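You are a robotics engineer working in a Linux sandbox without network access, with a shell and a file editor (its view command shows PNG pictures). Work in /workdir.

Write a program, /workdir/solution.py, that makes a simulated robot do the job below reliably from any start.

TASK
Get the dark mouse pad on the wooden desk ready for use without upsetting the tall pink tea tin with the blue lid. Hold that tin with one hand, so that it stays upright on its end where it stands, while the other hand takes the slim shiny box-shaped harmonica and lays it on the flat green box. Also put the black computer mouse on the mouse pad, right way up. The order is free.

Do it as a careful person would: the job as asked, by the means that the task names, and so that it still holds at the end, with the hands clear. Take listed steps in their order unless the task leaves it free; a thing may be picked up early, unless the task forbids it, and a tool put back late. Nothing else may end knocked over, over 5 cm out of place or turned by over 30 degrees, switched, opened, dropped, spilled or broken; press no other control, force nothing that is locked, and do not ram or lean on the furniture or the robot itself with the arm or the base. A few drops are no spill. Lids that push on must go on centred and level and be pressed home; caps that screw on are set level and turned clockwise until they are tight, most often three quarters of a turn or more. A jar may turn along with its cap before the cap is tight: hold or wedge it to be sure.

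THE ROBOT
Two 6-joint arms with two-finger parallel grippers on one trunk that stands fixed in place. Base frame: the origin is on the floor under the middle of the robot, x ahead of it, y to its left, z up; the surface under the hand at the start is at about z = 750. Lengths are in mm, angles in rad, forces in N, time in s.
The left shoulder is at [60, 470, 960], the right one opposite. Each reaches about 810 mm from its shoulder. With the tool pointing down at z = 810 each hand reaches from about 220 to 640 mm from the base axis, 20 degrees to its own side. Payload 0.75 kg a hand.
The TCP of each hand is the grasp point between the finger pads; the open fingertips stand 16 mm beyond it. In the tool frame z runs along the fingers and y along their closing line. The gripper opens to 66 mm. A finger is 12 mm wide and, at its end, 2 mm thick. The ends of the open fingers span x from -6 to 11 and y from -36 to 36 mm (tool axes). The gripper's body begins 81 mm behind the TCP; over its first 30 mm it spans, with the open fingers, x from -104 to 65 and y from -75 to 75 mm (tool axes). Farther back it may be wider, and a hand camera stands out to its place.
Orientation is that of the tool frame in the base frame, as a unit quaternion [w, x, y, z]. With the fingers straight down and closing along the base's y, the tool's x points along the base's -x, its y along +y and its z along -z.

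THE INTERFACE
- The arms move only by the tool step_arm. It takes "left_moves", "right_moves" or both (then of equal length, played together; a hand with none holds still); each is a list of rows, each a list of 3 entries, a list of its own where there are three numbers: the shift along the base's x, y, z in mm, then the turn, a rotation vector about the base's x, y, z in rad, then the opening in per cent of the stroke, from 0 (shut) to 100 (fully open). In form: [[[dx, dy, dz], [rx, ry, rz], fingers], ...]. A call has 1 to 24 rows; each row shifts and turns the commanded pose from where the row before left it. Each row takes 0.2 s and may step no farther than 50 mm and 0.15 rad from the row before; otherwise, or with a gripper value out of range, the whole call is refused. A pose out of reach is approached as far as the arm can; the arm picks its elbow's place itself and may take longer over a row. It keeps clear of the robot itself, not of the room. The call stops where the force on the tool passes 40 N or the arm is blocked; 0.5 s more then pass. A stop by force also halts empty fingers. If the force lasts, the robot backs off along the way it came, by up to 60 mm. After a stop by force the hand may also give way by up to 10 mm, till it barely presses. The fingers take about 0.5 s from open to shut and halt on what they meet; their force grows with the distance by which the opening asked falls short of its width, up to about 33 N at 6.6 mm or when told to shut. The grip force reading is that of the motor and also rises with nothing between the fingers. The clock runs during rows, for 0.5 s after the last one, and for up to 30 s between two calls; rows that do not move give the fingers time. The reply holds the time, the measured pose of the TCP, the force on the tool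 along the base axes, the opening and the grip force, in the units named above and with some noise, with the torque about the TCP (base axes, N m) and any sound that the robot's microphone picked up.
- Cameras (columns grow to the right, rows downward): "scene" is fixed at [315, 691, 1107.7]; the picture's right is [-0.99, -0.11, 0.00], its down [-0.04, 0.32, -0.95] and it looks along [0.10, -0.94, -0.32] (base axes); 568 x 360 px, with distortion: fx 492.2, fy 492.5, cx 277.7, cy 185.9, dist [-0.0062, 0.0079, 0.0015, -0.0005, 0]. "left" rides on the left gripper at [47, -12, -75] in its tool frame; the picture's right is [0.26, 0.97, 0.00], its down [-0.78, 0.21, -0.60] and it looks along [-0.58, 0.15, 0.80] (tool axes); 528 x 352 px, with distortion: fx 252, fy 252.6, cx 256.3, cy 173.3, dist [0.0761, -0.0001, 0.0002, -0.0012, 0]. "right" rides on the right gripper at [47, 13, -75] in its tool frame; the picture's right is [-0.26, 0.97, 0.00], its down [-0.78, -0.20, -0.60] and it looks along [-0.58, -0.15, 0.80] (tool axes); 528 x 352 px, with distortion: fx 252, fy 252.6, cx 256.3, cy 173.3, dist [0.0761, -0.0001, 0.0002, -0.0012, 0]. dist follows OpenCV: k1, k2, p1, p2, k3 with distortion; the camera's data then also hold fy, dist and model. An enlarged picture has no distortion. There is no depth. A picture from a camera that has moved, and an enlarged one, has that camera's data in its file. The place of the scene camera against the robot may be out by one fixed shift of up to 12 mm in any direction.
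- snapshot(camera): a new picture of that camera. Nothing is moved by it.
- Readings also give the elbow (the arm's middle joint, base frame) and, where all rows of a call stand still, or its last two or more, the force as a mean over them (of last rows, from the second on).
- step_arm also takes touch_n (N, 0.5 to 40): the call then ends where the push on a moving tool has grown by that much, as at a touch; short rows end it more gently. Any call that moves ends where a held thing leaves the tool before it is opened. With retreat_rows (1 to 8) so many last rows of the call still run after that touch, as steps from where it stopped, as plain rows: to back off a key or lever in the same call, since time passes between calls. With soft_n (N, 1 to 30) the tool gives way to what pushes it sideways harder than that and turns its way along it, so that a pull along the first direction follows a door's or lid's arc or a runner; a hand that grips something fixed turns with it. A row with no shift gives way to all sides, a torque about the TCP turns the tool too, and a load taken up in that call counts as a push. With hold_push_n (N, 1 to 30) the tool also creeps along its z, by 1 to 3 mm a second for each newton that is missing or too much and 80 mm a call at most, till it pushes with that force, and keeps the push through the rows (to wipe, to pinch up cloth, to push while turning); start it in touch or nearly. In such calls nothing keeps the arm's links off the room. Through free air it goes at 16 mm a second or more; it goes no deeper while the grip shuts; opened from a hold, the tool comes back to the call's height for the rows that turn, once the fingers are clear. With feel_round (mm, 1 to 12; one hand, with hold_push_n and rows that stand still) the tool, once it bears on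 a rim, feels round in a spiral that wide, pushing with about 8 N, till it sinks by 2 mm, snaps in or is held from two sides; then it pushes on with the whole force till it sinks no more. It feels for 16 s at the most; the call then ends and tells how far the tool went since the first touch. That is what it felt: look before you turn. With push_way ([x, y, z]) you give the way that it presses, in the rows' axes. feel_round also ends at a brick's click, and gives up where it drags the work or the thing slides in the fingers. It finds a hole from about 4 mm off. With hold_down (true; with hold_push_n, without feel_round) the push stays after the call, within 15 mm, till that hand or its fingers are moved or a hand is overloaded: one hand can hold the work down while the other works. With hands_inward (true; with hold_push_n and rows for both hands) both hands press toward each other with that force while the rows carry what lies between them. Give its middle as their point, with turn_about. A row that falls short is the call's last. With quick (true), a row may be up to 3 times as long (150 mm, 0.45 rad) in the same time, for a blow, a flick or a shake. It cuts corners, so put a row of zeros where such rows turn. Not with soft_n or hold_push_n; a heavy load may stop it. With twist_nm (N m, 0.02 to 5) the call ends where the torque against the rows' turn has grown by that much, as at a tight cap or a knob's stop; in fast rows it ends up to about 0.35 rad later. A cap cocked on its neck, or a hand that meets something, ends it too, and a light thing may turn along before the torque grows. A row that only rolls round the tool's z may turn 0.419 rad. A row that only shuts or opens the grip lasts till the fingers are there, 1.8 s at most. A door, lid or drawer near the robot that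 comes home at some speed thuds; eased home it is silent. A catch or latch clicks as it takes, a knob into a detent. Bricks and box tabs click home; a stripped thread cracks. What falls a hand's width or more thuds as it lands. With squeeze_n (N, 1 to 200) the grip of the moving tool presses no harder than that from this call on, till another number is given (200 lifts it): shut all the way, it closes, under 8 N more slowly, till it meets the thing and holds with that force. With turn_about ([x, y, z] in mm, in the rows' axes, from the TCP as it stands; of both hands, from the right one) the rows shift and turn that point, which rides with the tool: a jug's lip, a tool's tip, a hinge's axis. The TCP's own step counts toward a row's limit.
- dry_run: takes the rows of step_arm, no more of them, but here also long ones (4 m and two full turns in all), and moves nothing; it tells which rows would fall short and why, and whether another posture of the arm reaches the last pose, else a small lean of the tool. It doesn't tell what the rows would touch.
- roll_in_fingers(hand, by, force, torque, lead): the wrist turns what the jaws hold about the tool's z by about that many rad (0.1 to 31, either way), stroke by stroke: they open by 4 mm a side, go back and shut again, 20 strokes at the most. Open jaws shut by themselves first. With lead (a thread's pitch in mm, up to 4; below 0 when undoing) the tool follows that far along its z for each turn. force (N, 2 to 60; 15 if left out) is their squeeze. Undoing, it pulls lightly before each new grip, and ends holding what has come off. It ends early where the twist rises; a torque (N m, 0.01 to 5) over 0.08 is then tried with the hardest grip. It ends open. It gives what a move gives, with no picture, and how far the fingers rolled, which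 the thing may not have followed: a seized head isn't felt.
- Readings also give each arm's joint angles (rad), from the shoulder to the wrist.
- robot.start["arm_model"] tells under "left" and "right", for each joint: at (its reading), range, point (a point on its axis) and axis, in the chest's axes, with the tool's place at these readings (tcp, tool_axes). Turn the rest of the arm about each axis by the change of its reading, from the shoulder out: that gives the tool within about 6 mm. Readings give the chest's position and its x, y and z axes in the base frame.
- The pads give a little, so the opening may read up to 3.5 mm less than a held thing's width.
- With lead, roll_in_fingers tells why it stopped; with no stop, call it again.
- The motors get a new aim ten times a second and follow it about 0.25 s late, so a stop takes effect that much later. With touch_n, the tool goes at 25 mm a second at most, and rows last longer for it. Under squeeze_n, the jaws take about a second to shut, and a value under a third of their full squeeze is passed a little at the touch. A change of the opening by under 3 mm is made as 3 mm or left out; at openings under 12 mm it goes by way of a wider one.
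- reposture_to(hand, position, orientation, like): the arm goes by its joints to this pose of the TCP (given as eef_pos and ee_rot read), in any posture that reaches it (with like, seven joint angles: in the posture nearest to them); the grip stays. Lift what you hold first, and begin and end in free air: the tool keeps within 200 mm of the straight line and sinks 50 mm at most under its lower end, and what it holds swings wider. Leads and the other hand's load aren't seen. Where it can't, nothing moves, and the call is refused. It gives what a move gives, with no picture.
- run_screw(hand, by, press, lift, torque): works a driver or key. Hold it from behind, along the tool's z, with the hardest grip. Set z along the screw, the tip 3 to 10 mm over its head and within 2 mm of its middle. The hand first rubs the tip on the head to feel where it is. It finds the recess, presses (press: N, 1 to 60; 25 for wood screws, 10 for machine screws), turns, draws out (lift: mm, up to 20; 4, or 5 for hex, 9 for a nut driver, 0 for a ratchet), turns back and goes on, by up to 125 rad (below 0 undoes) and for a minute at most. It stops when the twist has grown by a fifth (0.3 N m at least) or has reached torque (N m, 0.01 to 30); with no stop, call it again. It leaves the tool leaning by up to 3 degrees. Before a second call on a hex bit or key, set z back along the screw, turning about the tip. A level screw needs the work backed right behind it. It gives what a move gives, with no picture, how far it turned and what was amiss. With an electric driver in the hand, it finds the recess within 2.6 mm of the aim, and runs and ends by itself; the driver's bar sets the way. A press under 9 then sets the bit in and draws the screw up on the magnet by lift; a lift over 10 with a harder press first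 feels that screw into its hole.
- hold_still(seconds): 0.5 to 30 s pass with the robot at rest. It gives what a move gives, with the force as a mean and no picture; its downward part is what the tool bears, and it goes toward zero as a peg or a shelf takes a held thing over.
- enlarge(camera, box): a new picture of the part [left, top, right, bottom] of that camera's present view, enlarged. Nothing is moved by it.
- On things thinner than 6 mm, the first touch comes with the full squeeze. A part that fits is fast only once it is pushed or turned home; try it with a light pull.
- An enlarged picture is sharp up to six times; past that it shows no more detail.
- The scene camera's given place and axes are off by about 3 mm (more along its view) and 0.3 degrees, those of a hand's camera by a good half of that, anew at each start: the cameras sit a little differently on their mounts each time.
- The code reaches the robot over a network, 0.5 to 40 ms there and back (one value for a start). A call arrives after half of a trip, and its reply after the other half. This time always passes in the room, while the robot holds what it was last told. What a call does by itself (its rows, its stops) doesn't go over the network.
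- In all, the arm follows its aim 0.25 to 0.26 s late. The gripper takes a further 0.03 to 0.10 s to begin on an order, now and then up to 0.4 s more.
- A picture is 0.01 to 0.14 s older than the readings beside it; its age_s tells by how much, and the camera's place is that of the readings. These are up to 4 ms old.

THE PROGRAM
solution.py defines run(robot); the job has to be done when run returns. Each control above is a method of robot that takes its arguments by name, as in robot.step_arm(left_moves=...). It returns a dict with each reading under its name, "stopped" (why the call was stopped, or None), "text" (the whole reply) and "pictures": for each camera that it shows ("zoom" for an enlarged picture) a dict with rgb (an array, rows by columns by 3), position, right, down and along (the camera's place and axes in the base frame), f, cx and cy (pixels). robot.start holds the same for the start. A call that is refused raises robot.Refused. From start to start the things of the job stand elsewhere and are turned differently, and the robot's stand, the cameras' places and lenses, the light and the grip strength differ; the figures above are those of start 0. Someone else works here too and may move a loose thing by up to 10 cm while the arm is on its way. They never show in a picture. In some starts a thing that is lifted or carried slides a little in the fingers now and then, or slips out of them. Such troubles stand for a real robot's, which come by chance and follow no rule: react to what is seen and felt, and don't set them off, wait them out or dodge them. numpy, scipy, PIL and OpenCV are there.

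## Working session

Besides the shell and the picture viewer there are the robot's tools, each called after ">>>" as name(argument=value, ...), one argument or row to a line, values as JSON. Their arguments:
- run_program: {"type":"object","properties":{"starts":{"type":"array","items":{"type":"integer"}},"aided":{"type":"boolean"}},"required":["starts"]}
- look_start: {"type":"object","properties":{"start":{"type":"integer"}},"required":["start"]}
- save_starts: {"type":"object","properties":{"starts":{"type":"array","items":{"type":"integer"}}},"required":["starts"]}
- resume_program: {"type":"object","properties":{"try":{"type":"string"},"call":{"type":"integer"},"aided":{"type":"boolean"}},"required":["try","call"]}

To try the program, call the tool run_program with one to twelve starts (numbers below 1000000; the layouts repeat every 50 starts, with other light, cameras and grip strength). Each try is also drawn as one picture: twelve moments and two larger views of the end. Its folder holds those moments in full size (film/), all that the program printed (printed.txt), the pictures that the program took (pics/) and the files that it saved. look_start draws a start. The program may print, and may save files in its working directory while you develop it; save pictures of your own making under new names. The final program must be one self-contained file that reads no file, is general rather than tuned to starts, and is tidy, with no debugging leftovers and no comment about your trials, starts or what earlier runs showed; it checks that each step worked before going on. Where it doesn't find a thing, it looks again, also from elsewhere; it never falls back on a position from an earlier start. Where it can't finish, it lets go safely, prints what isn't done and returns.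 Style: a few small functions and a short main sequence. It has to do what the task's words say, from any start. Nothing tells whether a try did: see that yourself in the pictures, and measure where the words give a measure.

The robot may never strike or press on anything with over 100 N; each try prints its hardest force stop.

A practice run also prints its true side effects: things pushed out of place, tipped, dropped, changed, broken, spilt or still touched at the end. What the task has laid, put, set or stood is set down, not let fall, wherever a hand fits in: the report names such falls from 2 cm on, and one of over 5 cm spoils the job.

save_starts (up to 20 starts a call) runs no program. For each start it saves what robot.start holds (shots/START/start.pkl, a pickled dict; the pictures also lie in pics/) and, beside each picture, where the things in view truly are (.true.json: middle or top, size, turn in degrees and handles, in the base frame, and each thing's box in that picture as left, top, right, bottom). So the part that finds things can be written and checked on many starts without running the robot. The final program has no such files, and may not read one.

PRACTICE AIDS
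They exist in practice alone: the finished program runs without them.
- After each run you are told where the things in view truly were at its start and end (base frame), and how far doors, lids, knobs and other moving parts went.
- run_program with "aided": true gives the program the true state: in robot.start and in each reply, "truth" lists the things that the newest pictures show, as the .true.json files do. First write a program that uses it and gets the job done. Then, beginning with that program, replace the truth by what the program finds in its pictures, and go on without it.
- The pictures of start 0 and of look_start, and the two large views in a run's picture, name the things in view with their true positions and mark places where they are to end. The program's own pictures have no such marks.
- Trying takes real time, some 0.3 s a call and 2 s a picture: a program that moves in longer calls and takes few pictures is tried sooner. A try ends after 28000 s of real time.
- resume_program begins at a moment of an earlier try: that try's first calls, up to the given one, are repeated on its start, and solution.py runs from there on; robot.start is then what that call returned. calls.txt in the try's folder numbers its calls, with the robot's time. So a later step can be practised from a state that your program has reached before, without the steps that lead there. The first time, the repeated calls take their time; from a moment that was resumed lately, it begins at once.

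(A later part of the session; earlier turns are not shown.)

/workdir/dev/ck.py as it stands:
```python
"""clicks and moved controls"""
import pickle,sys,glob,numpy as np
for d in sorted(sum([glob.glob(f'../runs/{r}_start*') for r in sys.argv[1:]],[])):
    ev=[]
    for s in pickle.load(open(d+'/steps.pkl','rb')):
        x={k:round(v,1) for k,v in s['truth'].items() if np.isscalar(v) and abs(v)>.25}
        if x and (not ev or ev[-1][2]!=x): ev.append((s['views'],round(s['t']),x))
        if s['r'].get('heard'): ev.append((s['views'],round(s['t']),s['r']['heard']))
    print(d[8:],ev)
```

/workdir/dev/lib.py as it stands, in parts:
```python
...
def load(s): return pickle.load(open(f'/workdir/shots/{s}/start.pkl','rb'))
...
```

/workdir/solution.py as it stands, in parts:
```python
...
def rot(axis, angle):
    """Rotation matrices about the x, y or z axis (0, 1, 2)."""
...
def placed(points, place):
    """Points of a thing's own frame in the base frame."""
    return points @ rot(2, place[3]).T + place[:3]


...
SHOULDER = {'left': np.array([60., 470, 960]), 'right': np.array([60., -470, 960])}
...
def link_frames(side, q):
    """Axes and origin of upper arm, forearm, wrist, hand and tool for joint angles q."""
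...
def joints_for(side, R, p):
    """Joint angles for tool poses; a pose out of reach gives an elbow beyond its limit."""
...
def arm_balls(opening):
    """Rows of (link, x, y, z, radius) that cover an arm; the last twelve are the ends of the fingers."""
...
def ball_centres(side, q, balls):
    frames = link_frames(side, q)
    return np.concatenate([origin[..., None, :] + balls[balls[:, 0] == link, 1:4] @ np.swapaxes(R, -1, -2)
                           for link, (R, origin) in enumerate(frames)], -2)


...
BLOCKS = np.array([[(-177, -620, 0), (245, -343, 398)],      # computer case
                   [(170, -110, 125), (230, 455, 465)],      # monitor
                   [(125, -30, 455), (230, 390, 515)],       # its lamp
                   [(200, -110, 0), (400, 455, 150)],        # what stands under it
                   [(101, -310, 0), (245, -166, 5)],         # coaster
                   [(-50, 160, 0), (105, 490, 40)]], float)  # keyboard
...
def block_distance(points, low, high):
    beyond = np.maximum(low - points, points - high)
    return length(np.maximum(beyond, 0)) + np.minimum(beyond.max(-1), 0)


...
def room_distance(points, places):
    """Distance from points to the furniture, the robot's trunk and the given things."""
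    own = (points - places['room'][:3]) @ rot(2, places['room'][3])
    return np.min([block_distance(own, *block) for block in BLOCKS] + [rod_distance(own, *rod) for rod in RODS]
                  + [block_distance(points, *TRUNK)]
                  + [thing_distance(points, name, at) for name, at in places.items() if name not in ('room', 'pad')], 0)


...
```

>>> run_program(
  starts=[51302,320262,829260],
  aided=true,
)

```text
start 51302: the program ran to its end; ended at 443 s after 164 calls; force stops 2, the hardest at 40 N; side effects: none; picture: runs/050_start51302/film.png
truly, at the start (base frame, mm): tea tin middle [430.0, 75.0, 809.0], turned -169.0 degrees; harmonica middle [447.0, -52.0, 763.0], turned 150.0 degrees; green string box middle [316.0, -278.0, 755.0], turned -88.0 degrees; wireless mouse middle [546.0, -277.0, 769.0], turned -8.0 degrees; mouse pad top [505.0, -9.0, 753.0], turned -90.0 degrees; foam windscreen middle [294.0, 192.0, 981.0], turned 136.0 degrees; microphone middle [287.0, 187.0, 949.0], turned to -0.0 degrees (shut -25.0, open 25.0); microphone mute button middle [257.0, 175.0, 925.0], slid to -0.0 (shut 0.0, open 2.0); computer glass door middle [492.0, -357.0, 958.0], turned to -0.0 degrees (shut 0.0, open 42.0); microphone plug middle [269.0, 173.0, 866.0], turned -90.0 degrees; lid middle [430.0, 75.0, 860.0], turned -169.0 degrees; boom head middle [339.0, 247.0, 903.0], turned to -0.0 degrees (shut -45.0, open 12.0); toy robot middle [363.0, -381.0, 820.0], turned -140.0 degrees; green string box flap middle [315.0, -278.0, 761.0], turned to -0.0 degrees (shut 0.0, open 150.0); upper case fan middle [405.0, -559.0, 986.0], turned to 0.0 degrees (shut 0.0, open 360.0); mouse back button middle [517.0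, -273.0, 769.0], slid to -0.0 (shut 0.0, open 1.0)
truly, at the end (base frame, mm): tea tin middle [423.0, 71.0, 809.0], turned -169.0 degrees; harmonica middle [317.0, -272.0, 772.0], turned 142.0 degrees; green string box middle [316.0, -278.0, 755.0], turned -88.0 degrees; wireless mouse middle [496.0, -74.0, 772.0], turned 94.0 degrees; mouse pad top [503.0, -11.0, 753.0], turned -90.0 degrees; boom upper arm middle [468.0, 380.0, 965.0], turned to 0.0 degrees (shut -12.0, open 45.0); furry clip microphone middle [517.0, 430.0, 1009.0], turned -90.0 degrees; boom upper link middle [483.0, 396.0, 945.0], turned to 0.0 degrees (shut -12.0, open 45.0); toy robot middle [363.0, -381.0, 820.0], turned -140.0 degrees; boom head middle [339.0, 247.0, 903.0], turned to -0.0 degrees (shut -45.0, open 12.0); foam windscreen middle [294.0, 192.0, 981.0], turned 136.0 degrees; green string box flap middle [315.0, -278.0, 761.0], turned to -0.0 degrees (shut 0.0, open 150.0); computer glass door middle [492.0, -357.0, 958.0], turned to -0.0 degrees (shut 0.0, open 42.0); microphone middle [287.0, 187.0, 949.0], turned to -0.0 degrees (shut -25.0, open 25.0); upper case fan middle [405.0, -560.0, 986.0], turned to 0.0 degrees (shut 0.0, open 360.0); mobile phone middle [336.0, 630.0, 754.0], turned -78.0 degrees
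truly, parts that move: microphone turns from -25 (shut) to 25 (open) degrees: -0 at the start, -0 to -0 on the way, -0 at the end; microphone mute button slides from 0 (shut) to 2 (open) mm: -0 at the start, -0 to -0 on the way, -0 at the end; computer glass door turns from 0 (shut) to 42 (open) degrees: -0 at the start, -0 to -0 on the way, -0 at the end; boom head turns from -45 (shut) to 12 (open) degrees: -0 at the start, -0 to -0 on the way, -0 at the end; green string box flap turns from 0 (shut) to 150 (open) degrees: -0 at the start, -0 to -0 on the way, -0 at the end; upper case fan turns from 0 (shut) to 360 (open) degrees: 0 at the start, 0 to 0 on the way, 0 at the end; mouse back button slides from 0 (shut) to 1 (open) mm: -0 at the start, -0 to -0 on the way, -0 at the end; forward arrow key slides from 0 (shut) to 4 (open) mm: -0 at the start, -0 to -0 on the way, -0 at the end

start 320262: the program ran to its end; ended at 406 s after 152 calls; force stops 0; side effects: none; picture: runs/050_start320262/film.png
truly, at the start (base frame, mm): tea tin middle [497.0, 141.0, 809.0], turned -87.0 degrees; harmonica middle [541.0, 46.0, 763.0], turned 166.0 degrees; green string box middle [373.0, -165.0, 755.0], turned 83.0 degrees; wireless mouse middle [565.0, -145.0, 769.0], turned -55.0 degrees; mouse pad top [555.0, 91.0, 753.0], turned -90.0 degrees; lid middle [497.0, 141.0, 860.0], turned -87.0 degrees; microphone middle [337.0, 287.0, 949.0], turned to -0.0 degrees (shut -25.0, open 25.0); foam windscreen middle [344.0, 292.0, 981.0], turned 136.0 degrees; microphone plug middle [319.0, 273.0, 866.0], turned -90.0 degrees; microphone cable middle [345.0, 296.0, 868.0]; computer glass door middle [542.0, -257.0, 958.0], turned to 0.0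 degrees (shut 0.0, open 42.0); forward arrow key middle [534.0, 268.0, 778.0], slid to -0.0 (shut 0.0, open 4.0); mouse pad middle [555.0, 91.0, 751.0], turned -89.0 degrees; end key middle [553.0, 267.0, 780.0], slid to -0.0 (shut 0.0, open 4.0); toy robot middle [413.0, -281.0, 820.0], turned -140.0 degrees; down arrow key middle [534.0, 287.0, 778.0], slid to -0.0 (shut 0.0, open 4.0)
truly, at the end (base frame, mm): tea tin middle [500.0, 135.0, 809.0], turned -86.0 degrees; harmonica middle [376.0, -167.0, 772.0], turned 124.0 degrees; green string box middle [373.0, -165.0, 755.0], turned 83.0 degrees; wireless mouse middle [542.0, -38.0, 772.0], turned -76.0 degrees; mouse pad top [557.0, 92.0, 753.0], turned -89.0 degrees; foam windscreen middle [344.0, 292.0, 981.0], turned 136.0 degrees; microphone middle [337.0, 287.0, 949.0], turned to -0.0 degrees (shut -25.0, open 25.0); boom head middle [389.0, 347.0, 903.0], turned to -0.0 degrees (shut -45.0, open 12.0); boom upper arm middle [518.0, 480.0, 965.0], turned to 0.0 degrees (shut -12.0, open 45.0); microphone cable middle [345.0, 296.0, 868.0]; microphone plug middle [319.0, 273.0, 866.0], turned -90.0 degrees; boom upper link middle [533.0, 496.0, 945.0], turned to 0.0 degrees (shut -12.0, open 45.0); furry clip microphone middle [567.0, 530.0, 1009.0], turned -90.0 degrees; upper case fan middle [455.0, -460.0, 986.0], turned to 0.0 degrees (shut 0.0, open 360.0); toy robot middle [413.0, -281.0, 820.0], turned -140.0 degrees; lower case fan middle [455.0, -460.0, 864.0], turned to 0.0 degrees (shut 0.0, open 360.0)
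truly, parts that move: microphone turns from -25 (shut) to 25 (open) degrees: -0 at the start, -0 to -0 on the way, -0 at the end; computer glass door turns from 0 (shut) to 42 (open) degrees: 0 at the start, 0 to 0 on the way, 0 at the end; forward arrow key slides from 0 (shut) to 4 (open) mm: -0 at the start, -0 to -0 on the way, -0 at the end; end key slides from 0 (shut) to 4 (open) mm: -0 at the start, -0 to -0 on the way, -0 at the end; down arrow key slides from 0 (shut) to 4 (open) mm: -0 at the start, -0 to -0 on the way, -0 at the end; up arrow key slides from 0 (shut) to 4 (open) mm: -0 at the start, -0 to -0 on the way, -0 at the end; page down key slides from 0 (shut) to 4 (open) mm: -0 at the start, -0 to -0 on the way, -0 at the end; boom head turns from -45 (shut) to 12 (open) degrees: -0 at the start, -0 to -0 on the way, -0 at the end

start 829260: the program ran to its end; ended at 395 s after 146 calls; force stops 0; side effects: none; picture: runs/050_start829260/film.png
truly, at the start (base frame, mm): tea tin middle [488.0, 140.0, 809.0], turned -44.0 degrees; harmonica middle [471.0, 27.0, 763.0], turned 52.0 degrees; green string box middle [363.0, -161.0, 755.0], turned -13.0 degrees; wireless mouse middle [487.0, -151.0, 769.0], turned 13.0 degrees; mouse pad top [505.0, 91.0, 753.0], turned -90.0 degrees; foam windscreen middle [294.0, 292.0, 981.0], turned 136.0 degrees; microphone middle [287.0, 287.0, 949.0], turned to -0.0 degrees (shut -25.0, open 25.0); microphone mute button middle [257.0, 275.0, 925.0], slid to -0.0 (shut 0.0, open 2.0); microphone plug middle [269.0, 273.0, 866.0], turned -90.0 degrees; computer glass door middle [492.0, -257.0, 958.0], turned to 0.0 degrees (shut 0.0, open 42.0); toy robot middle [363.0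, -281.0, 820.0], turned -140.0 degrees; lid middle [488.0, 140.0, 860.0], turned -44.0 degrees; green string box flap middle [363.0, -162.0, 761.0], turned to -0.0 degrees (shut 0.0, open 150.0); mouse forward button middle [455.0, -143.0, 769.0], slid to -0.0 (shut 0.0, open 1.0); mouse back button middle [459.0, -158.0, 769.0], slid to -0.0 (shut 0.0, open 1.0); main mouse button middle [465.0, -124.0, 774.0], slid to -0.0 (shut 0.0, open 1.0)
truly, at the end (base frame, mm): tea tin middle [486.0, 127.0, 809.0], turned -44.0 degrees; harmonica middle [366.0, -162.0, 772.0], turned -57.0 degrees; green string box middle [363.0, -161.0, 755.0], turned -13.0 degrees; wireless mouse middle [482.0, -3.0, 772.0], turned 105.0 degrees; mouse pad top [505.0, 87.0, 753.0], turned -90.0 degrees; foam windscreen middle [294.0, 292.0, 981.0], turned 136.0 degrees; boom head middle [339.0, 347.0, 903.0], turned to -0.0 degrees (shut -45.0, open 12.0); boom upper arm middle [468.0, 480.0, 965.0], turned to 0.0 degrees (shut -12.0, open 45.0); microphone middle [287.0, 287.0, 949.0], turned to -0.0 degrees (shut -25.0, open 25.0); boom upper link middle [483.0, 496.0, 945.0], turned to 0.0 degrees (shut -12.0, open 45.0); computer power button middle [367.0, -490.0, 1134.0], slid to -0.0 (shut 0.0, open 2.0); microphone cable middle [295.0, 296.0, 868.0]; computer lighting button middle [395.0, -490.0, 1134.0], slid to -0.0 (shut 0.0, open 2.0); microphone plug middle [269.0, 273.0, 866.0], turned -90.0 degrees; toy robot middle [363.0, -281.0, 820.0], turned -140.0 degrees; lower case fan middle [405.0, -460.0, 864.0], turned to 0.0 degrees (shut 0.0, open 360.0)
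truly, parts that move: microphone turns from -25 (shut) to 25 (open) degrees: -0 at the start, -0 to -0 on the way, -0 at the end; microphone mute button slides from 0 (shut) to 2 (open) mm: -0 at the start, -0 to -0 on the way, -0 at the end; computer glass door turns from 0 (shut) to 42 (open) degrees: 0 at the start, 0 to 0 on the way, 0 at the end; green string box flap turns from 0 (shut) to 150 (open) degrees: -0 at the start, -0 to -0 on the way, -0 at the end; mouse forward button slides from 0 (shut) to 1 (open) mm: -0 at the start, -0 to -0 on the way, -0 at the end; mouse back button slides from 0 (shut) to 1 (open) mm: -0 at the start, -0 to -0 on the way, -0 at the end; main mouse button slides from 0 (shut) to 1 (open) mm: -0 at the start, -0 to -0 on the way, -0 at the end; forward arrow key slides from 0 (shut) to 4 (open) mm: -0 at the start, -0 to -0 on the way, -0 at the end
```

```bash
cd /workdir/runs; for r in 050_start51302 050_start320262 050_start829260; do echo "== $r"; grep -vE "^\[[0-9]\] |pad \[" $r/notes.txt | grep -E "grasp |shove|STOP|awkward|down|closed|set |sunk|options" | cut -c1-220; done; cd ../dev; export OMP_NUM_THREADS=1 OPENBLAS_NUM_THREADS=1; python ck.py 050; python cs.py 050 | tail -30; cat cs.py
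```

```text
== 050_start51302
[11] awkward 0.00
[12] grasp harmonica 0.00 0.00
[12] options [(np.float64(0.935644847123638), array([-1.  ,  0.01,  0.  , -0.  ,  0.09])), (np.float64(1.4486935678896549), array([ 1.  ,  0.01, -0.  ,  0.01, -0.41]))]
[13] down [-0.91  0.67 -3.41] [ 8.7  8.6 11.1]
[13] closed 27.4 19.6 -3.40
[13] set [ 5.73  5.6   7.21  0.   -0.03] [-7.6 -4.7 29.2] 27.4
[16] grasp mouse 0.00 12.43
[16] shove (-42, -22, array([-0.72,  0.63,  2.15,  8.  ,  9.89])) 5.24
[18] grasp mouse 0.00 4.30
[18] options [(np.float64(6.604367253178912), array([ -1.  ,   0.82,  -0.06,   0.02, -12.5 ])), (np.float64(9.999706915484078), array([  1.  ,   0.8 ,  -0.15,   0.02, -12.5 ]))]
[19] STOP right 307.90 stopped in row 3 (right hand): the force on the tool passed its limit at 40 N (the readings are from [-11.   -6.6   2. ] [ 0.63  1.13  0.83 -0.71  1.62 -0.88]
[19] STOP right 318.30 stopped in row 5 (right hand): the force on the tool passed its limit at 40 N (the readings are from [-21.8 -13.1   4.6] [ 0.63  1.17  0.81 -0.71  1.6  -0.87]
[19] down [ 6.62  4.42 -1.35] [-21.8 -13.1   4.6]
[19] closed 59.5 20.3 -1.28
[19] STOP right 329.60 stopped in row 16 (right hand): the held thing left the tool; the commanded pose is now the measured [-6.8 -7.7  0.3] [ 0.74  0.97  1.09 -0.8   1.38 -1.  ]
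[19] set [ 0.    0.   37.34  0.    0.  ] [-6.8 -7.7  0.3] 0.0
[23] grasp mouse 0.00 1.80
[23] options [(np.float64(2.0746208327905715), array([ -1.  ,   0.56,  -0.  ,   0.01, -12.5 ])), (np.float64(2.1674640899778215), array([  1.  ,   0.61,   0.  ,   0.01, -12.5 ]))]
[24] down [-0.37  0.1  -2.56] [-13.6  -9.7   9.5]
[24] closed 61.7 19.9 -2.36
[24] set [ 0.34  0.17  0.33 -6.28 -0.  ] [-10.3 -10.9   9.1] 61.5
== 050_start320262
[11] awkward 2.30
[12] grasp harmonica 0.00 2.43
[12] options [(np.float64(2.6912513591662153), array([-1.  ,  0.54, -0.34,  0.37,  2.26])), (np.float64(2.8063711216638865), array([ 1.  ,  0.59, -0.33,  0.38,  2.98]))]
[13] down [-0.76 -1.48  1.74] [2.7 3.3 8.4]
[13] sunk [-1.84  0.29 -0.91] [ 0.8 -0.2  9.6] 45.5
[13] STOP right 169.10 stopped in row 9 (right hand): the held thing left the tool; the commanded pose is now the measured  [-11.1 -12.4   0.4] [ 0.86  1.11  0.8  -0.22  0.62 -2.17]
[13] sunk [ 0.38 -1.48 -0.42] [-11.1 -12.4   0.4] 35.6
[13] closed 31.7 29.3 0.71
[13] set [ 3.25  2.17  5.62  6.28 -0.02] [-7.3 -9.5 13.7] 29.2
[16] grasp mouse 0.49 40.69
[16] shove (-42, 38, array([-0.81,  0.5 ,  2.12, 11.9 , 10.06])) 3.87
[21] grasp mouse 0.51 1.65
[21] options [(np.float64(2.0091543136697565), array([ -1.  ,  -0.51,  -0.  ,   0.  , -12.5 ])), (np.float64(1.9568016706328708), array([  1.  ,  -0.51,  -0.  ,  -0.  , -12.5 ]))]
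[22] down [0.84 0.96 3.78] [-5.4 -2.2 17.6]
[22] closed 60.7 29.2 3.80
[22] STOP right 323.60 stopped in row 14 (right hand): the held thing left the tool; the commanded pose is now the measured [1.7 2.  1. ] [ 0.75  0.77  1.33 -0.48  0.66 -2.18]
[22] set [ 0.    0.   36.05  0.    0.  ] [1.7 2.  1. ] 0.0
[24] grasp mouse 0.51 1.63
[24] options [(np.float64(1.9842012163575133), array([ -1.  ,  -0.5 ,  -0.  ,   0.01, -12.5 ])), (np.float64(2.045477267603649), array([  1. ,  -0.5,  -0. ,  -0. , -12.5]))]
[25] down [-0.3  1.5  2.9] [ 0.7  1.7 13.7]
[25] closed 61.2 29.2 2.99
[25] STOP right 381.50 stopped in row 16 (right hand): the held thing left the tool; the commanded pose is now the measured [ 0.3 -1.3  0.1] [ 0.78  0.85  1.15 -0.29  0.67  0.65]
[25] set [ 0.    0.   34.44  0.    0.  ] [ 0.3 -1.3  0.1] 0.0
== 050_start829260
[11] awkward 0.26
[12] grasp harmonica 0.00 0.26
[12] options [(np.float64(0.9385070186808213), array([-1.  , -0.35,  0.  ,  0.02, -2.17])), (np.float64(2.8725583794867857), array([ 1.  , -0.43,  0.01,  0.14, -1.18]))]
[13] down [-1.34 -1.65 -3.88] [-6.7 -7.9  9.8]
[13] closed 27.0 33.3 -3.87
[13] STOP right 159.60 stopped in row 10 (right hand): the held thing left the tool; the commanded pose is now the measured [-4.3 -4.6 -0.2] [ 0.88  1.03  0.81  0.03  0.97 -0.06]
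[13] set [ 0.    0.   27.48  0.    0.  ] [-4.3 -4.6 -0.2] 0.0
[15] grasp harmonica 0.00 0.22
[15] options [(np.float64(1.1849126983516285), array([-1.  , -0.32, -0.01,  0.02, -3.38])), (np.float64(2.880778265215222), array([ 1.  , -0.41,  0.04,  0.1 , -0.36]))]
[16] down [-2.93 -0.01 -3.56] [-8.  -8.5  9. ]
[16] closed 27.0 33.0 -4.81
[16] STOP right 212.00 stopped in row 24 (right hand): the held thing left the tool; the commanded pose is now the measured [-0.3  0.1  0.3] [ 0.97  0.83  1.16 -0.29  0.9   0.63]
[16] set [ 0.    0.   39.05  0.    0.  ] [-0.3  0.1  0.3] 0.0
[18] grasp harmonica 0.00 0.02
[18] options [(np.float64(1.7111055572877347), array([-1.  , -0.11,  0.  , -0.01, -0.96])), (np.float64(0.3500460345354805), array([ 1.  , -0.22,  0.02, -0.01, -0.24]))]
[19] down [-0.8  -1.67 -3.42] [-2.2 -2.6  8.8]
[19] closed 27.0 33.4 -3.43
[19] set [3.42 1.87 2.38 0.   0.  ] [-7.7 -9.1 13.1] 27.0
[22] grasp mouse 0.31 2.10
[22] options [(np.float64(2.8273360618829093), array([ -1.  ,   0.59,  -0.03,   0.02, -12.5 ])), (np.float64(4.156295315330673), array([  1.  ,   0.43,  -0.1 ,   0.02, -12.5 ]))]
[23] down [-0.72  2.17 -2.65] [-15.6 -15.2  10. ]
[23] closed 60.8 32.6 -2.13
[23] set [ 1.57  0.55  3.11 -6.28 -0.  ] [-4.  -6.   8.4] 59.4
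050_start320262 []
050_start51302 []
050_start829260 []
050_start51302 19 308 gap 12 [  0.  55. -24. 300.  33.] [-190.35 -299.74  288.29] q [0.63 1.13 0.83] F [-11.0, -6.6, 2.0] STOP
050_start51302 19 318 gap 14 [  0.  55. -24. 300.  33.] [-188.35 -297.21  275.84] q [0.63 1.17 0.81] F [-21.8, -13.1, 4.6] STOP
"""clearance to the room at the end of steps where it is small or there was a stop"""
import pickle,sys,glob,numpy as np; sys.path.insert(0,'/workdir')
from solution import *
for d in sorted(sum([glob.glob(f'../runs/{r}*') for r in sys.argv[1:]],[])):
    try: S=pickle.load(open(d+'/steps.pkl','rb')); P=pickle.load(open(d+'/state.pkl','rb'))[1]
    except Exception: continue
    for s in S:
        if s['views']<11: continue
        B=arm_balls(s['opening']); q=joints_for(s['side'],*s['pose']); C=ball_centres(s['side'],q,B)
        g=room_distance(C,{'room':P['room']})-B[:,4]; i=g.argmin(); stop='force' in str(s['r']['stopped'])
        if g[i]<2 or stop: print(d[8:],s['views'],'%.0f'%s['t'],'gap %.0f'%g[i],B[i],(C[i]-P['room'][:3])@rot(2,P['room'][3]),'q',q[:3],'F',s['r'][s['side']+'_wrist_force'],'STOP'*stop)
```

```bash
cd /workdir/dev; export OMP_NUM_THREADS=1 OPENBLAS_NUM_THREADS=1; python - <<'EOF'
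import pickle,sys,numpy as np; sys.path.insert(0,'/workdir')
from solution import *
d='../runs/050_start51302'
S=pickle.load(open(d+'/steps.pkl','rb')); P=pickle.load(open(d+'/state.pkl','rb'))[1]
for s in S:
    if s['side']=='right' and 16<=s['views']<=19:
        B=arm_balls(s['opening']); q=joints_for(s['side'],*s['pose']); C=ball_centres(s['side'],q,B)
        g=room_distance(C,{'room':P['room']})-B[:,4]; F=np.array(s['r']['right_wrist_force']); Fr=F@rot(2,q[0])
        print(s['views'],'%.0f'%s['t'],s['n'],'gaps',np.array([g[B[:,0]==k].min() for k in range(5)]).round(),'q',q,'F',Fr.round(),'cmd',s['shift'].round(),'got',(s['after'][1]-s['before'][1]).round(),'STOP'*bool(s['r']['stopped']))
EOF
cat ../runs/049_start51302/calls.txt | awk '{printf "%s:%s%s ", $1,$2,($4=="snapshot"?"*":"")}' | fold -w 200; ls ../runs/049_start51302/pics | tail -44 | tr '\n' ' '
```

```text
16 255 34 gaps [75. 43. 66. 87. 17.] q [ 0.63  0.5   1.84 -0.9   0.85 -0.88] F [16.  0. -6.] cmd [ 109. -351.  -95.] got [ 105. -349. -104.] 
16 257 6 gaps [65. 38. 63. 82. 11.] q [ 0.61  0.53  1.84 -0.9   0.83 -0.89] F [4. 1. 5.] cmd [ -4.  -8. -31.] got [ -1.  -6. -16.] 
17 260 3 gaps [65. 37. 62. 81. 18.] q [ 0.61  0.54  1.84 -0.89  0.83 -0.89] F [2. 2. 4.] cmd [0. 0. 0.] got [-1. -1. -2.] 
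17 262 3 gaps [61. 37. 63. 82. 19.] q [ 0.61  0.55  1.84 -0.9   0.82 -0.88] F [-11.   1.   6.] cmd [ 3.  3. -5.] got [ 0.  1. -6.] 
17 263 3 gaps [60. 37. 63. 82. 20.] q [ 0.61  0.56  1.84 -0.92  0.81 -0.85] F [-12.   0.   4.] cmd [3. 2. 1.] got [4. 1. 1.] 
17 265 10 gaps [40. 28. 65. 82. 19.] q [ 0.61  0.64  1.83 -0.96  0.77 -0.79] F [-13.  -0.   6.] cmd [ -2.  -0. -35.] got [ -4.  -1. -35.] 
17 267 4 gaps [39. 27. 66. 84. 21.] q [ 0.61  0.64  1.83 -0.97  0.77 -0.78] F [-11.  -1.   6.] cmd [2. 2. 0.] got [3. 2. 1.] 
17 271 21 gaps [28. 15. 61. 79. 16.] q [ 0.57  0.67  1.75 -0.95  0.77 -0.85] F [16.  0. -8.] cmd [28. -2. 19.] got [27. -4.  4.] 
17 272 2 gaps [29. 15. 61. 79. 16.] q [ 0.57  0.67  1.75 -0.95  0.77 -0.85] F [17.  0. -8.] cmd [0. 0. 0.] got [0. 0. 1.] 
17 273 3 gaps [29. 15. 61. 79. 16.] q [ 0.57  0.67  1.75 -0.95  0.76 -0.85] F [12.  0. -9.] cmd [0. 0. 0.] got [ 0.  0. -0.] 
17 276 12 gaps [56. 26. 58. 78. 16.] q [ 0.57  0.56  1.75 -0.86  0.83 -0.97] F [ 6. -1. -9.] cmd [-0.  0. 50.] got [-0.  0. 47.] 
17 281 17 gaps [ 62.  37. 100. 131.  68.] q [ 0.61  0.55  1.23 -0.42  1.41 -1.07] F [-12.  -0.  -6.] cmd [ -2.  64. 120.] got [  2.  64. 122.] 
17 282 3 gaps [ 62.  37. 100. 131.  69.] q [ 0.61  0.55  1.22 -0.41  1.41 -1.08] F [ 2. -0. -2.] cmd [0. 0. 0.] got [-0.  1.  0.] 
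18 297 20 gaps [ 12.  41. 117. 105.  60.] q [ 0.63  1.01  0.86 -0.71  1.7  -0.95] F [-2.  0.  3.] cmd [  30.  -31. -116.] got [  29.  -30. -105.] 
18 299 5 gaps [ 11.  41. 115. 102.  62.] q [ 0.63  1.01  0.83 -0.72  1.72 -0.95] F [-6. -0. -7.] cmd [ 7.  3. 31.] got [ 4.  1. 10.] 
19 301 8 gaps [ 11.  42. 114. 102.  43.] q [ 0.63  1.09  0.86 -0.71  1.63 -0.89] F [-4.  2.  6.] cmd [ -2. -10. -77.] got [  2.  -3. -50.] 
19 302 4 gaps [ 11.  43. 114. 102.  37.] q [ 0.63  1.1   0.85 -0.71  1.63 -0.89] F [3. 2. 5.] cmd [ 0. -4. -5.] got [-2.  0. -7.] 
19 304 3 gaps [ 10.  42. 113. 101.  38.] q [ 0.62  1.1   0.85 -0.71  1.63 -0.89] F [24.  5. -5.] cmd [ 7. -0. 20.] got [ 1. -1.  1.] 
19 305 4 gaps [ 10.  42. 112. 100.  40.] q [ 0.62  1.1   0.84 -0.71  1.64 -0.89] F [-2.  5.  1.] cmd [ 0. -4. -4.] got [ 1. -0.  2.] 
19 307 6 gaps [ 10.  42. 112. 101.  31.] q [ 0.62  1.12  0.84 -0.71  1.62 -0.88] F [-27.   7.  11.] cmd [ -2.  -6. -28.] got [  0.  -1. -10.] 
19 308 3 gaps [ 12.  45. 113. 102.  27.] q [ 0.63  1.13  0.83 -0.71  1.62 -0.88] F [-13.   1.   2.] cmd [ 1. -1. -4.] got [-1.  3. -5.] STOP
19 310 9 gaps [ 13.  46. 113.  93.  18.] q [ 0.63  1.17  0.81 -0.71  1.61 -0.88] F [-27.   6.   9.] cmd [  1.  -7. -26.] got [  0.   0. -15.] 
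19 312 4 gaps [ 13.  46. 111.  93.  15.] q [ 0.63  1.17  0.79 -0.71  1.61 -0.87] F [-13.   5.   5.] cmd [ 4. -5. -0.] got [3. 0. 0.] 
19 314 9 gaps [ 13.  46. 110.  94.  15.] q [ 0.63  1.17  0.79 -0.71  1.61 -0.88] F [25.  7. -8.] cmd [ 8. -0. 22.] got [1. 1. 1.] 
19 317 13 gaps [ 12.  45. 109.  94.  17.] q [ 0.62  1.17  0.79 -0.7   1.62 -0.88] F [13.  9. -6.] cmd [ 0. -6. -1.] got [-1. -1.  1.] 
19 318 13 gaps [ 14.  47. 114.  92.  17.] q [ 0.63  1.17  0.81 -0.71  1.6  -0.87] F [-25.   2.   5.] cmd [-11.  -8. -33.] got [-3.  2. -5.] STOP
19 320 3 gaps [ 14.  47. 114.  92.  43.] q [ 0.63  1.17  0.81 -0.71  1.61 -0.87] F [6. 1. 0.] cmd [0. 0. 0.] got [0. 0. 0.] 
19 326 8 gaps [ 14.  46. 114. 102.  56.] q [ 0.63  1.12  0.82 -0.7   1.64 -0.9 ] F [ 31.   1. -12.] cmd [ 3.  2. 43.] got [ 0.  2. 25.] 
19 330 27 gaps [ 41.  66. 175. 148.  69.] q [ 0.74  0.97  1.09 -0.8   1.38 -1.  ] F [-10.  -1.   0.] cmd [-28. 103.   9.] got [-12.  47.  13.] STOP
19 331 2 gaps [ 41.  66. 175. 148.  69.] q [ 0.74  0.97  1.09 -0.8   1.38 -1.  ] F [-11.  -1.   1.] cmd [0. 0. 0.] got [0. 0. 0.] 
19 332 3 gaps [ 41.  66. 175. 148.  49.] q [ 0.74  0.97  1.09 -0.8   1.38 -1.  ] F [1. 1. 1.] cmd [0. 0. 0.] got [-0. -0.  1.] 
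19 334 9 gaps [ 41.  62. 174. 147.  90.] q [ 0.74  0.89  1.08 -0.79  1.44 -1.08] F [ 7. -0. -7.] cmd [ 2.  2. 61.] got [ 1.  1. 46.] 
19 338 15 gaps [104. 119. 232. 210. 131.] q [ 0.97  0.64  0.8  -0.35  1.56 -1.31] F [-1. -0. -8.] cmd [-117.  172.  184.] got [-110.  177.  178.] 
1:3.4 2:3.4* 3:5.9 4:5.9* 5:8.5 6:8.5* 7:15.0 8:19.7 9:25.3 10:26.9 11:26.9* 12:31.4 13:31.4* 14:37.5 15:38.4 16:38.4* 17:43.1 18:43.1* 19:49.3 20:50.0 21:50.0* 22:56.2 23:61.5 24:67.2 25:70.5 26:70.5
* 27:77.0 28:78.0 29:78.0* 30:84.4 31:89.0 32:89.0* 33:95.7 34:102.2 35:104.3 36:107.5 37:107.5* 38:110.0 39:111.4 40:112.9 41:114.0 42:115.4 43:117.5 44:121.0 45:127.0 46:128.1 47:144.2 48:149.3 49:1
51.6 50:151.7* 51:154.0 52:155.3 53:156.7 54:158.0 55:160.2 56:162.7 57:163.8 58:167.2 59:168.5 60:175.1 61:179.7 62:184.8 63:186.5 64:187.9 65:191.6 66:192.5 67:193.9 68:196.8 69:200.5 70:200.5* 71:2
02.0 72:202.0* 73:203.4 74:205.5 75:207.8 76:213.2 77:218.5 78:219.4 79:225.2 80:226.0 81:226.0* 82:227.2 83:261.6 84:264.4 85:266.1 86:266.1* 87:269.7 88:270.8 89:273.7 90:278.9 91:279.8 92:280.9 93:
283.9 94:288.3 95:289.9 96:289.9* 97:304.1 98:304.2* 99:306.1 100:307.0 101:308.6 102:309.9 103:312.0 104:314.2 105:316.9 106:317.8 107:319.0 108:321.1 109:325.9 110:325.9* 111:341.3 112:342.7 113:342
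.7* 114:344.4 115:345.6 116:347.1 117:349.2 118:351.2 119:352.3 120:354.8 121:356.3 122:357.3 123:358.4 124:360.5 125:365.1 126:365.1* 127:380.2 128:381.5 129:381.5* 130:383.3 131:384.4 132:385.6 133:
386.8 134:388.5 135:389.7 136:390.9 137:391.8 138:392.9 139:395.1 140:399.7 141:399.7* 142:415.4 143:416.7 144:416.8* 145:418.5 146:419.6 147:420.6 148:421.5 149:422.8 150:424.3 151:426.9 152:428.5 15
3:431.8 154:432.8 155:433.9 156:436.2 157:440.8 158:440.9* 159:456.3 160:457.8 161:457.8* 162:459.6 163:460.9 164:461.8 165:463.2 166:464.5 167:465.8 168:467.6 169:470.6 170:471.5 171:472.7 172:475.0 
173:479.2 174:479.2* 175:493.8 176:495.1 177:495.2* 178:496.9 179:498.2 180:499.6 181:500.5 182:502.2 183:503.2 184:505.6 185:507.1 186:509.4 187:512.4 188:515.5 189:516.9 190:522.9 191:528.3 192:530.
0 193:534.6 194:536.8 195:537.9 196:540.2 197:541.2 198:542.5 199:545.6 200:551.1 201:551.1* 202:554.7 203:554.7* 204:560.4 205:561.2 206:561.2* 207:562.7 208:562.7* 209:568.1 210:570.2 211:571.2 051_left.json 051_left.png 068_right.json 068_right.png 093_right.json 093_right.png 095_right.json 095_right.png 106_right.json 106_right.png 112_right.json 112_right.png 123_right.json 123_right.png 126_right.json 126_right.png 139_right.json 139_right.png 143_right.json 143_right.png 157_right.json 157_right.png 161_right.json 161_right.png 173_right.json 173_right.png 177_right.json 177_right.png 192_right.json 192_right.png 195_right.json 195_right.png 209_right.json 209_right.png 213_right.json 213_right.png 239_right.json 239_right.png 241_right.json 241_right.png 244_right.json 244_right.png 246_right.json 246_right.png 
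```

```bash
cd /workdir; python - <<'EOF'
from PIL import Image
import numpy as np
ims=[Image.open(f'runs/049_start51302/film/{n}.png').convert('RGB') for n in ('08_304s','09_380s')]
print(ims[0].size)
W,H=ims[0].size
out=Image.new('RGB',(1280,800))
for i,im in enumerate(ims):
    a=np.asarray(im.crop((int(W*.1),0,int(W*.7),int(H*.75))).resize((640,500))).astype(float)/255
    out.paste(Image.fromarray((a**.45*255).astype('uint8')),(640*i,0))
out.crop((0,0,1280,500)).save('m1.png')
EOF
```

```text
(640, 400)
```

View /workdir/m1.png

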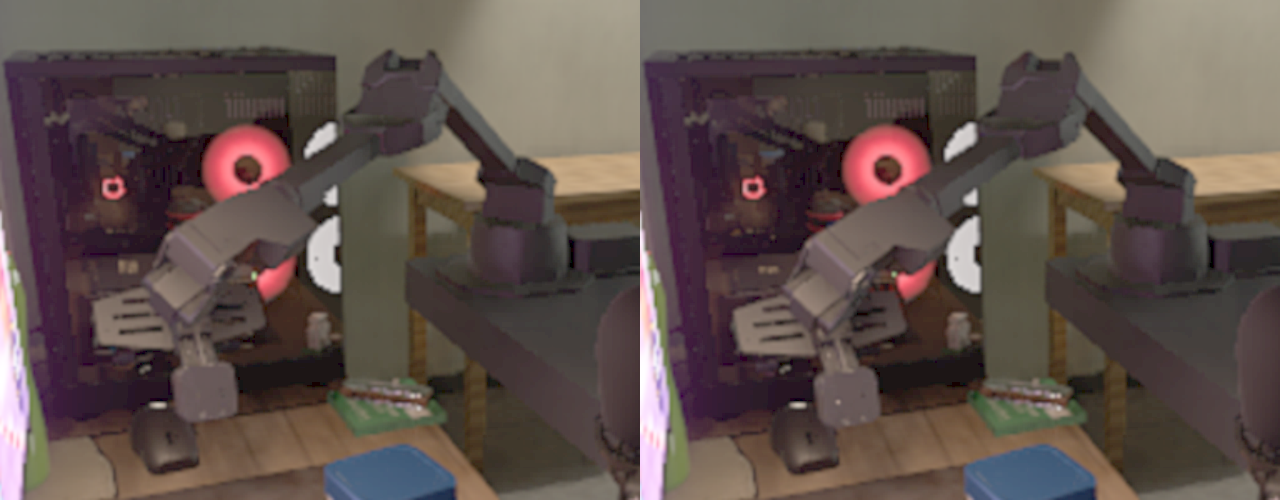

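```bash
cd /workdir/dev; export OMP_NUM_THREADS=1 OPENBLAS_NUM_THREADS=1; cat > el.py <<'EOF'
"""where the case's corner is, in the arm's plane, whenever it is near upper arm or elbow; and the sideways force"""
import pickle,sys,glob,numpy as np; sys.path.insert(0,'/workdir')
from solution import *
rows=[]
for d in sorted(glob.glob('../runs/0[2345]*')):
    try: S=pickle.load(open(d+'/steps.pkl','rb')); P=pickle.load(open(d+'/state.pkl','rb'))[1]; P['room']
    except Exception: continue
    B=arm_balls(0); out=[]
    for s in S or []:
        if s['views']<11 or s['side']!='right' or 'pose' not in s: continue
        q=joints_for('right',*s['pose']); C=ball_centres('right',q,B)
        own=(C-P['room'][:3])@rot(2,P['room'][3]); g=block_distance(own,*BLOCKS[0])-B[:,4]
        F=np.array(s['r']['right_wrist_force'])@rot(2,q[0])
        corner=(placed(np.array([-177.,-343,0]),P['room'])-SHOULDER['right'])@rot(2,q[0]); elbow=(link_frames('right',q)[1][1]-SHOULDER['right'])@rot(2,q[0])
        i=g.argmin()
        if B[i,0]<=1 and g[i]<22: rows.append((d[8:],s['t'],g[i],i,corner[0]-elbow[0],corner[1],F[1],q[1],q[2]))
pickle.dump(rows,open('/tmp/el.pkl','wb'))
import cv2
im=np.full((520,1100,3),255,np.uint8); px=lambda a,b:(int(400+a*3),int(-b*5-20))
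for a in range(-120,230,20): cv2.line(im,px(a,-10),px(a,-105),(230,230,230)); cv2.putText(im,str(a),px(a,-9),0,.35,(0,0,0))
for b in range(-100,-10,10): cv2.line(im,px(-130,b),px(230,b),(230,230,230)); cv2.putText(im,str(b),px(-130,b),0,.35,(0,0,0))
for r in sorted(rows,key=lambda r:r[6]): cv2.circle(im,px(r[4],r[5]),3,(0,0,255) if r[6]>4.5 else (0,160,255) if r[6]>3 else (0,160,0),-1)
cv2.imwrite('../m1.png',im); print(len(rows))
import collections
c=collections.defaultdict(list)
for r in rows:
    if r[3]<9 and r[2]<17: c[r[0]].append(r)
for k,v in c.items(): print(k,len(v),' '.join('%.0f/%.0f(%.0f,%.0f)'%(r[2],r[6],r[4],r[5]) for r in sorted(v,key=lambda r:r[2])[:7]))
EOF
python el.py
```

```text
2880
020_start3 27 -10/4(57,-21) -10/4(57,-21) -9/0(52,-28) -9/2(50,-30) -9/1(51,-30) -9/0(59,-19) -9/2(58,-21)
020_start4 8 11/-0(72,-39) 11/-1(74,-37) 11/-1(74,-37) 11/-0(74,-38) 11/1(73,-39) 12/2(73,-40) 12/3(72,-41)
021_start0 6 13/-1(74,-39) 13/-1(74,-39) 14/-0(74,-39) 16/1(75,-41) 17/-0(61,-54) 17/-1(61,-54)
021_start5 4 11/-1(59,-48) 11/-0(59,-48) 14/1(66,-48) 17/0(69,-49)
022_start1 1 10/0(74,-35)
022_start11 11 1/0(62,-27) 1/0(62,-27) 1/-1(62,-27) 3/2(63,-29) 8/-2(66,-34) 8/-2(66,-34) 8/-1(66,-34)
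022_start27 51 -4/-1(47,-37) -4/-2(47,-37) -3/-2(46,-38) -3/-1(67,-22) -1/-1(48,-40) -1/-2(46,-41) -1/-3(46,-41)
022_start29 29 -2/-1(47,-39) -2/0(47,-39) -2/-1(47,-39) -2/-0(51,-39) -1/0(48,-40) -1/-1(50,-39) -1/-9(48,-40)
024_start11 15 9/0(48,-51) 9/1(48,-51) 9/-0(48,-51) 9/2(51,-51) 10/1(52,-51) 10/0(53,-51) 10/-0(52,-51)
024_start27 14 -3/-4(46,-38) -2/1(45,-40) -2/-2(45,-40) -2/-5(49,-38) -2/-4(42,-41) -1/-0(42,-41) -1/-1(42,-41)
024_start29 21 2/-2(48,-44) 2/-1(45,-44) 2/-0(45,-44) 2/-1(50,-43) 3/1(44,-45) 3/1(44,-45) 3/0(45,-45)
025_start17 40 11/-1(45,-54) 11/0(45,-54) 11/-1(46,-54) 12/0(50,-53) 12/1(47,-54) 12/1(42,-55) 12/2(42,-55)
025_start23 19 6/-1(63,-35) 7/-0(63,-35) 7/-1(63,-35) 11/2(63,-42) 12/1(63,-43) 12/-0(65,-41) 12/0(65,-41)
025_start29 57 -7/-3(59,-23) -7/-1(59,-23) -7/-0(59,-23) -7/-1(59,-23) -7/-3(55,-28) -7/-2(55,-28) -7/-2(55,-28)
025_start30 3 9/-0(64,-37) 9/-2(64,-37) 9/-1(64,-37)
026_start30 11 8/-1(63,-36) 8/-1(63,-36) 8/1(45,-50) 8/-0(63,-37) 8/-0(44,-51) 9/0(47,-50) 9/-1(48,-50)
027_start10 11 11/-0(51,-53) 12/1(46,-54) 12/1(46,-54) 12/1(48,-54) 12/0(53,-53) 13/-1(52,-54) 13/1(49,-55)
027_start14 13 2/1(50,-44) 7/0(45,-49) 7/-1(45,-49) 7/-1(47,-49) 7/-1(49,-49) 8/0(64,-42) 8/0(46,-50)
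027_start16 25 11/-1(40,-53) 11/1(35,-54) 11/1(55,-51) 12/0(44,-53) 12/2(39,-54) 12/1(33,-55) 12/2(33,-55)
027_start19 10 9/-0(53,-50) 9/1(55,-49) 10/0(54,-50) 10/-0(50,-51) 10/1(50,-51) 11/1(49,-52) 11/0(52,-52)
028_start26 16 11/0(71,-38) 12/-1(75,-37) 14/-1(52,-55) 14/1(52,-55) 14/1(52,-55) 14/2(53,-55) 14/1(53,-55)
028_start31 14 8/-0(59,-44) 9/-0(63,-44) 9/0(63,-44) 12/2(66,-45) 12/1(59,-49) 12/0(59,-49) 12/1(71,-42)
029_start27 22 -4/-4(46,-38) -3/-3(44,-39) -3/-3(44,-39) -3/-3(48,-38) -2/-4(41,-41) -2/1(42,-41) -1/2(40,-42)
029_start29 9 5/-0(51,-47) 6/-0(51,-47) 6/-0(51,-47) 6/1(52,-47) 7/1(53,-47) 7/0(47,-50) 8/4(51,-49)
030_start27 18 6/1(56,-44) 6/1(58,-44) 6/-1(39,-49) 7/-1(42,-49) 7/-3(42,-49) 7/1(43,-49) 7/1(44,-49)
030_start29 2 9/1(62,-45) 10/0(64,-45)
031_start51 13 10/1(57,-48) 10/-1(60,-47) 11/4(57,-49) 11/1(57,-49) 11/1(67,-40) 11/-0(62,-47) 11/-1(67,-40)
031_start53 1 17/-0(59,-54)
031_start55 11 11/-2(56,-51) 12/-1(55,-52) 12/1(52,-52) 12/0(53,-52) 12/0(54,-52) 12/1(55,-52) 12/1(52,-53)
031_start79 17 8/2(70,-36) 9/0(72,-35) 10/2(54,-49) 10/-1(54,-49) 10/0(54,-49) 10/-0(54,-49) 10/0(54,-49)
036_start3 96 -21/-0(51,-15) -21/-1(50,-15) -21/-0(51,-15) -20/1(52,-15) -20/1(52,-15) -19/0(52,-15) -19/0(52,-15)
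036_start47 38 -3/0(38,-40) -3/0(38,-40) -3/-1(38,-40) -2/0(40,-41) -2/-0(40,-41) -2/2(40,-41) -2/1(40,-41)
037_start27 20 -3/2(58,-29) -2/-1(58,-29) -2/0(58,-29) -1/-0(61,-29) 2/-1(64,-30) 3/0(68,-28) 4/-2(48,-45)
039_start11 16 6/-0(66,-33) 6/0(66,-33) 6/1(66,-33) 7/0(67,-32) 10/-1(46,-52) 11/1(43,-54) 11/2(44,-54)
043_start11 7 6/-0(67,-32) 6/1(67,-32) 7/-1(68,-33) 7/-0(69,-33) 7/1(69,-33) 8/-1(68,-33) 10/1(72,-36)
044_start77 11 4/-1(46,-46) 4/1(48,-46) 4/-4(46,-46) 5/1(44,-47) 5/0(55,-44) 5/-0(56,-44) 6/1(41,-49)
048_start129 14 10/-1(55,-48) 10/-1(55,-48) 10/-0(55,-48) 10/-1(56,-48) 10/1(69,-39) 10/1(55,-49) 10/-0(55,-49)
050_start51302 32 10/7(-15,-65) 10/5(-14,-66) 10/5(-14,-66) 11/2(-13,-66) 11/2(-14,-66) 11/-0(-6,-68) 12/-0(-1,-69)
050_start829260 7 12/1(48,-54) 12/1(51,-53) 12/2(47,-55) 13/1(47,-55) 13/1(50,-55) 14/0(52,-55) 14/0(54,-55)
```

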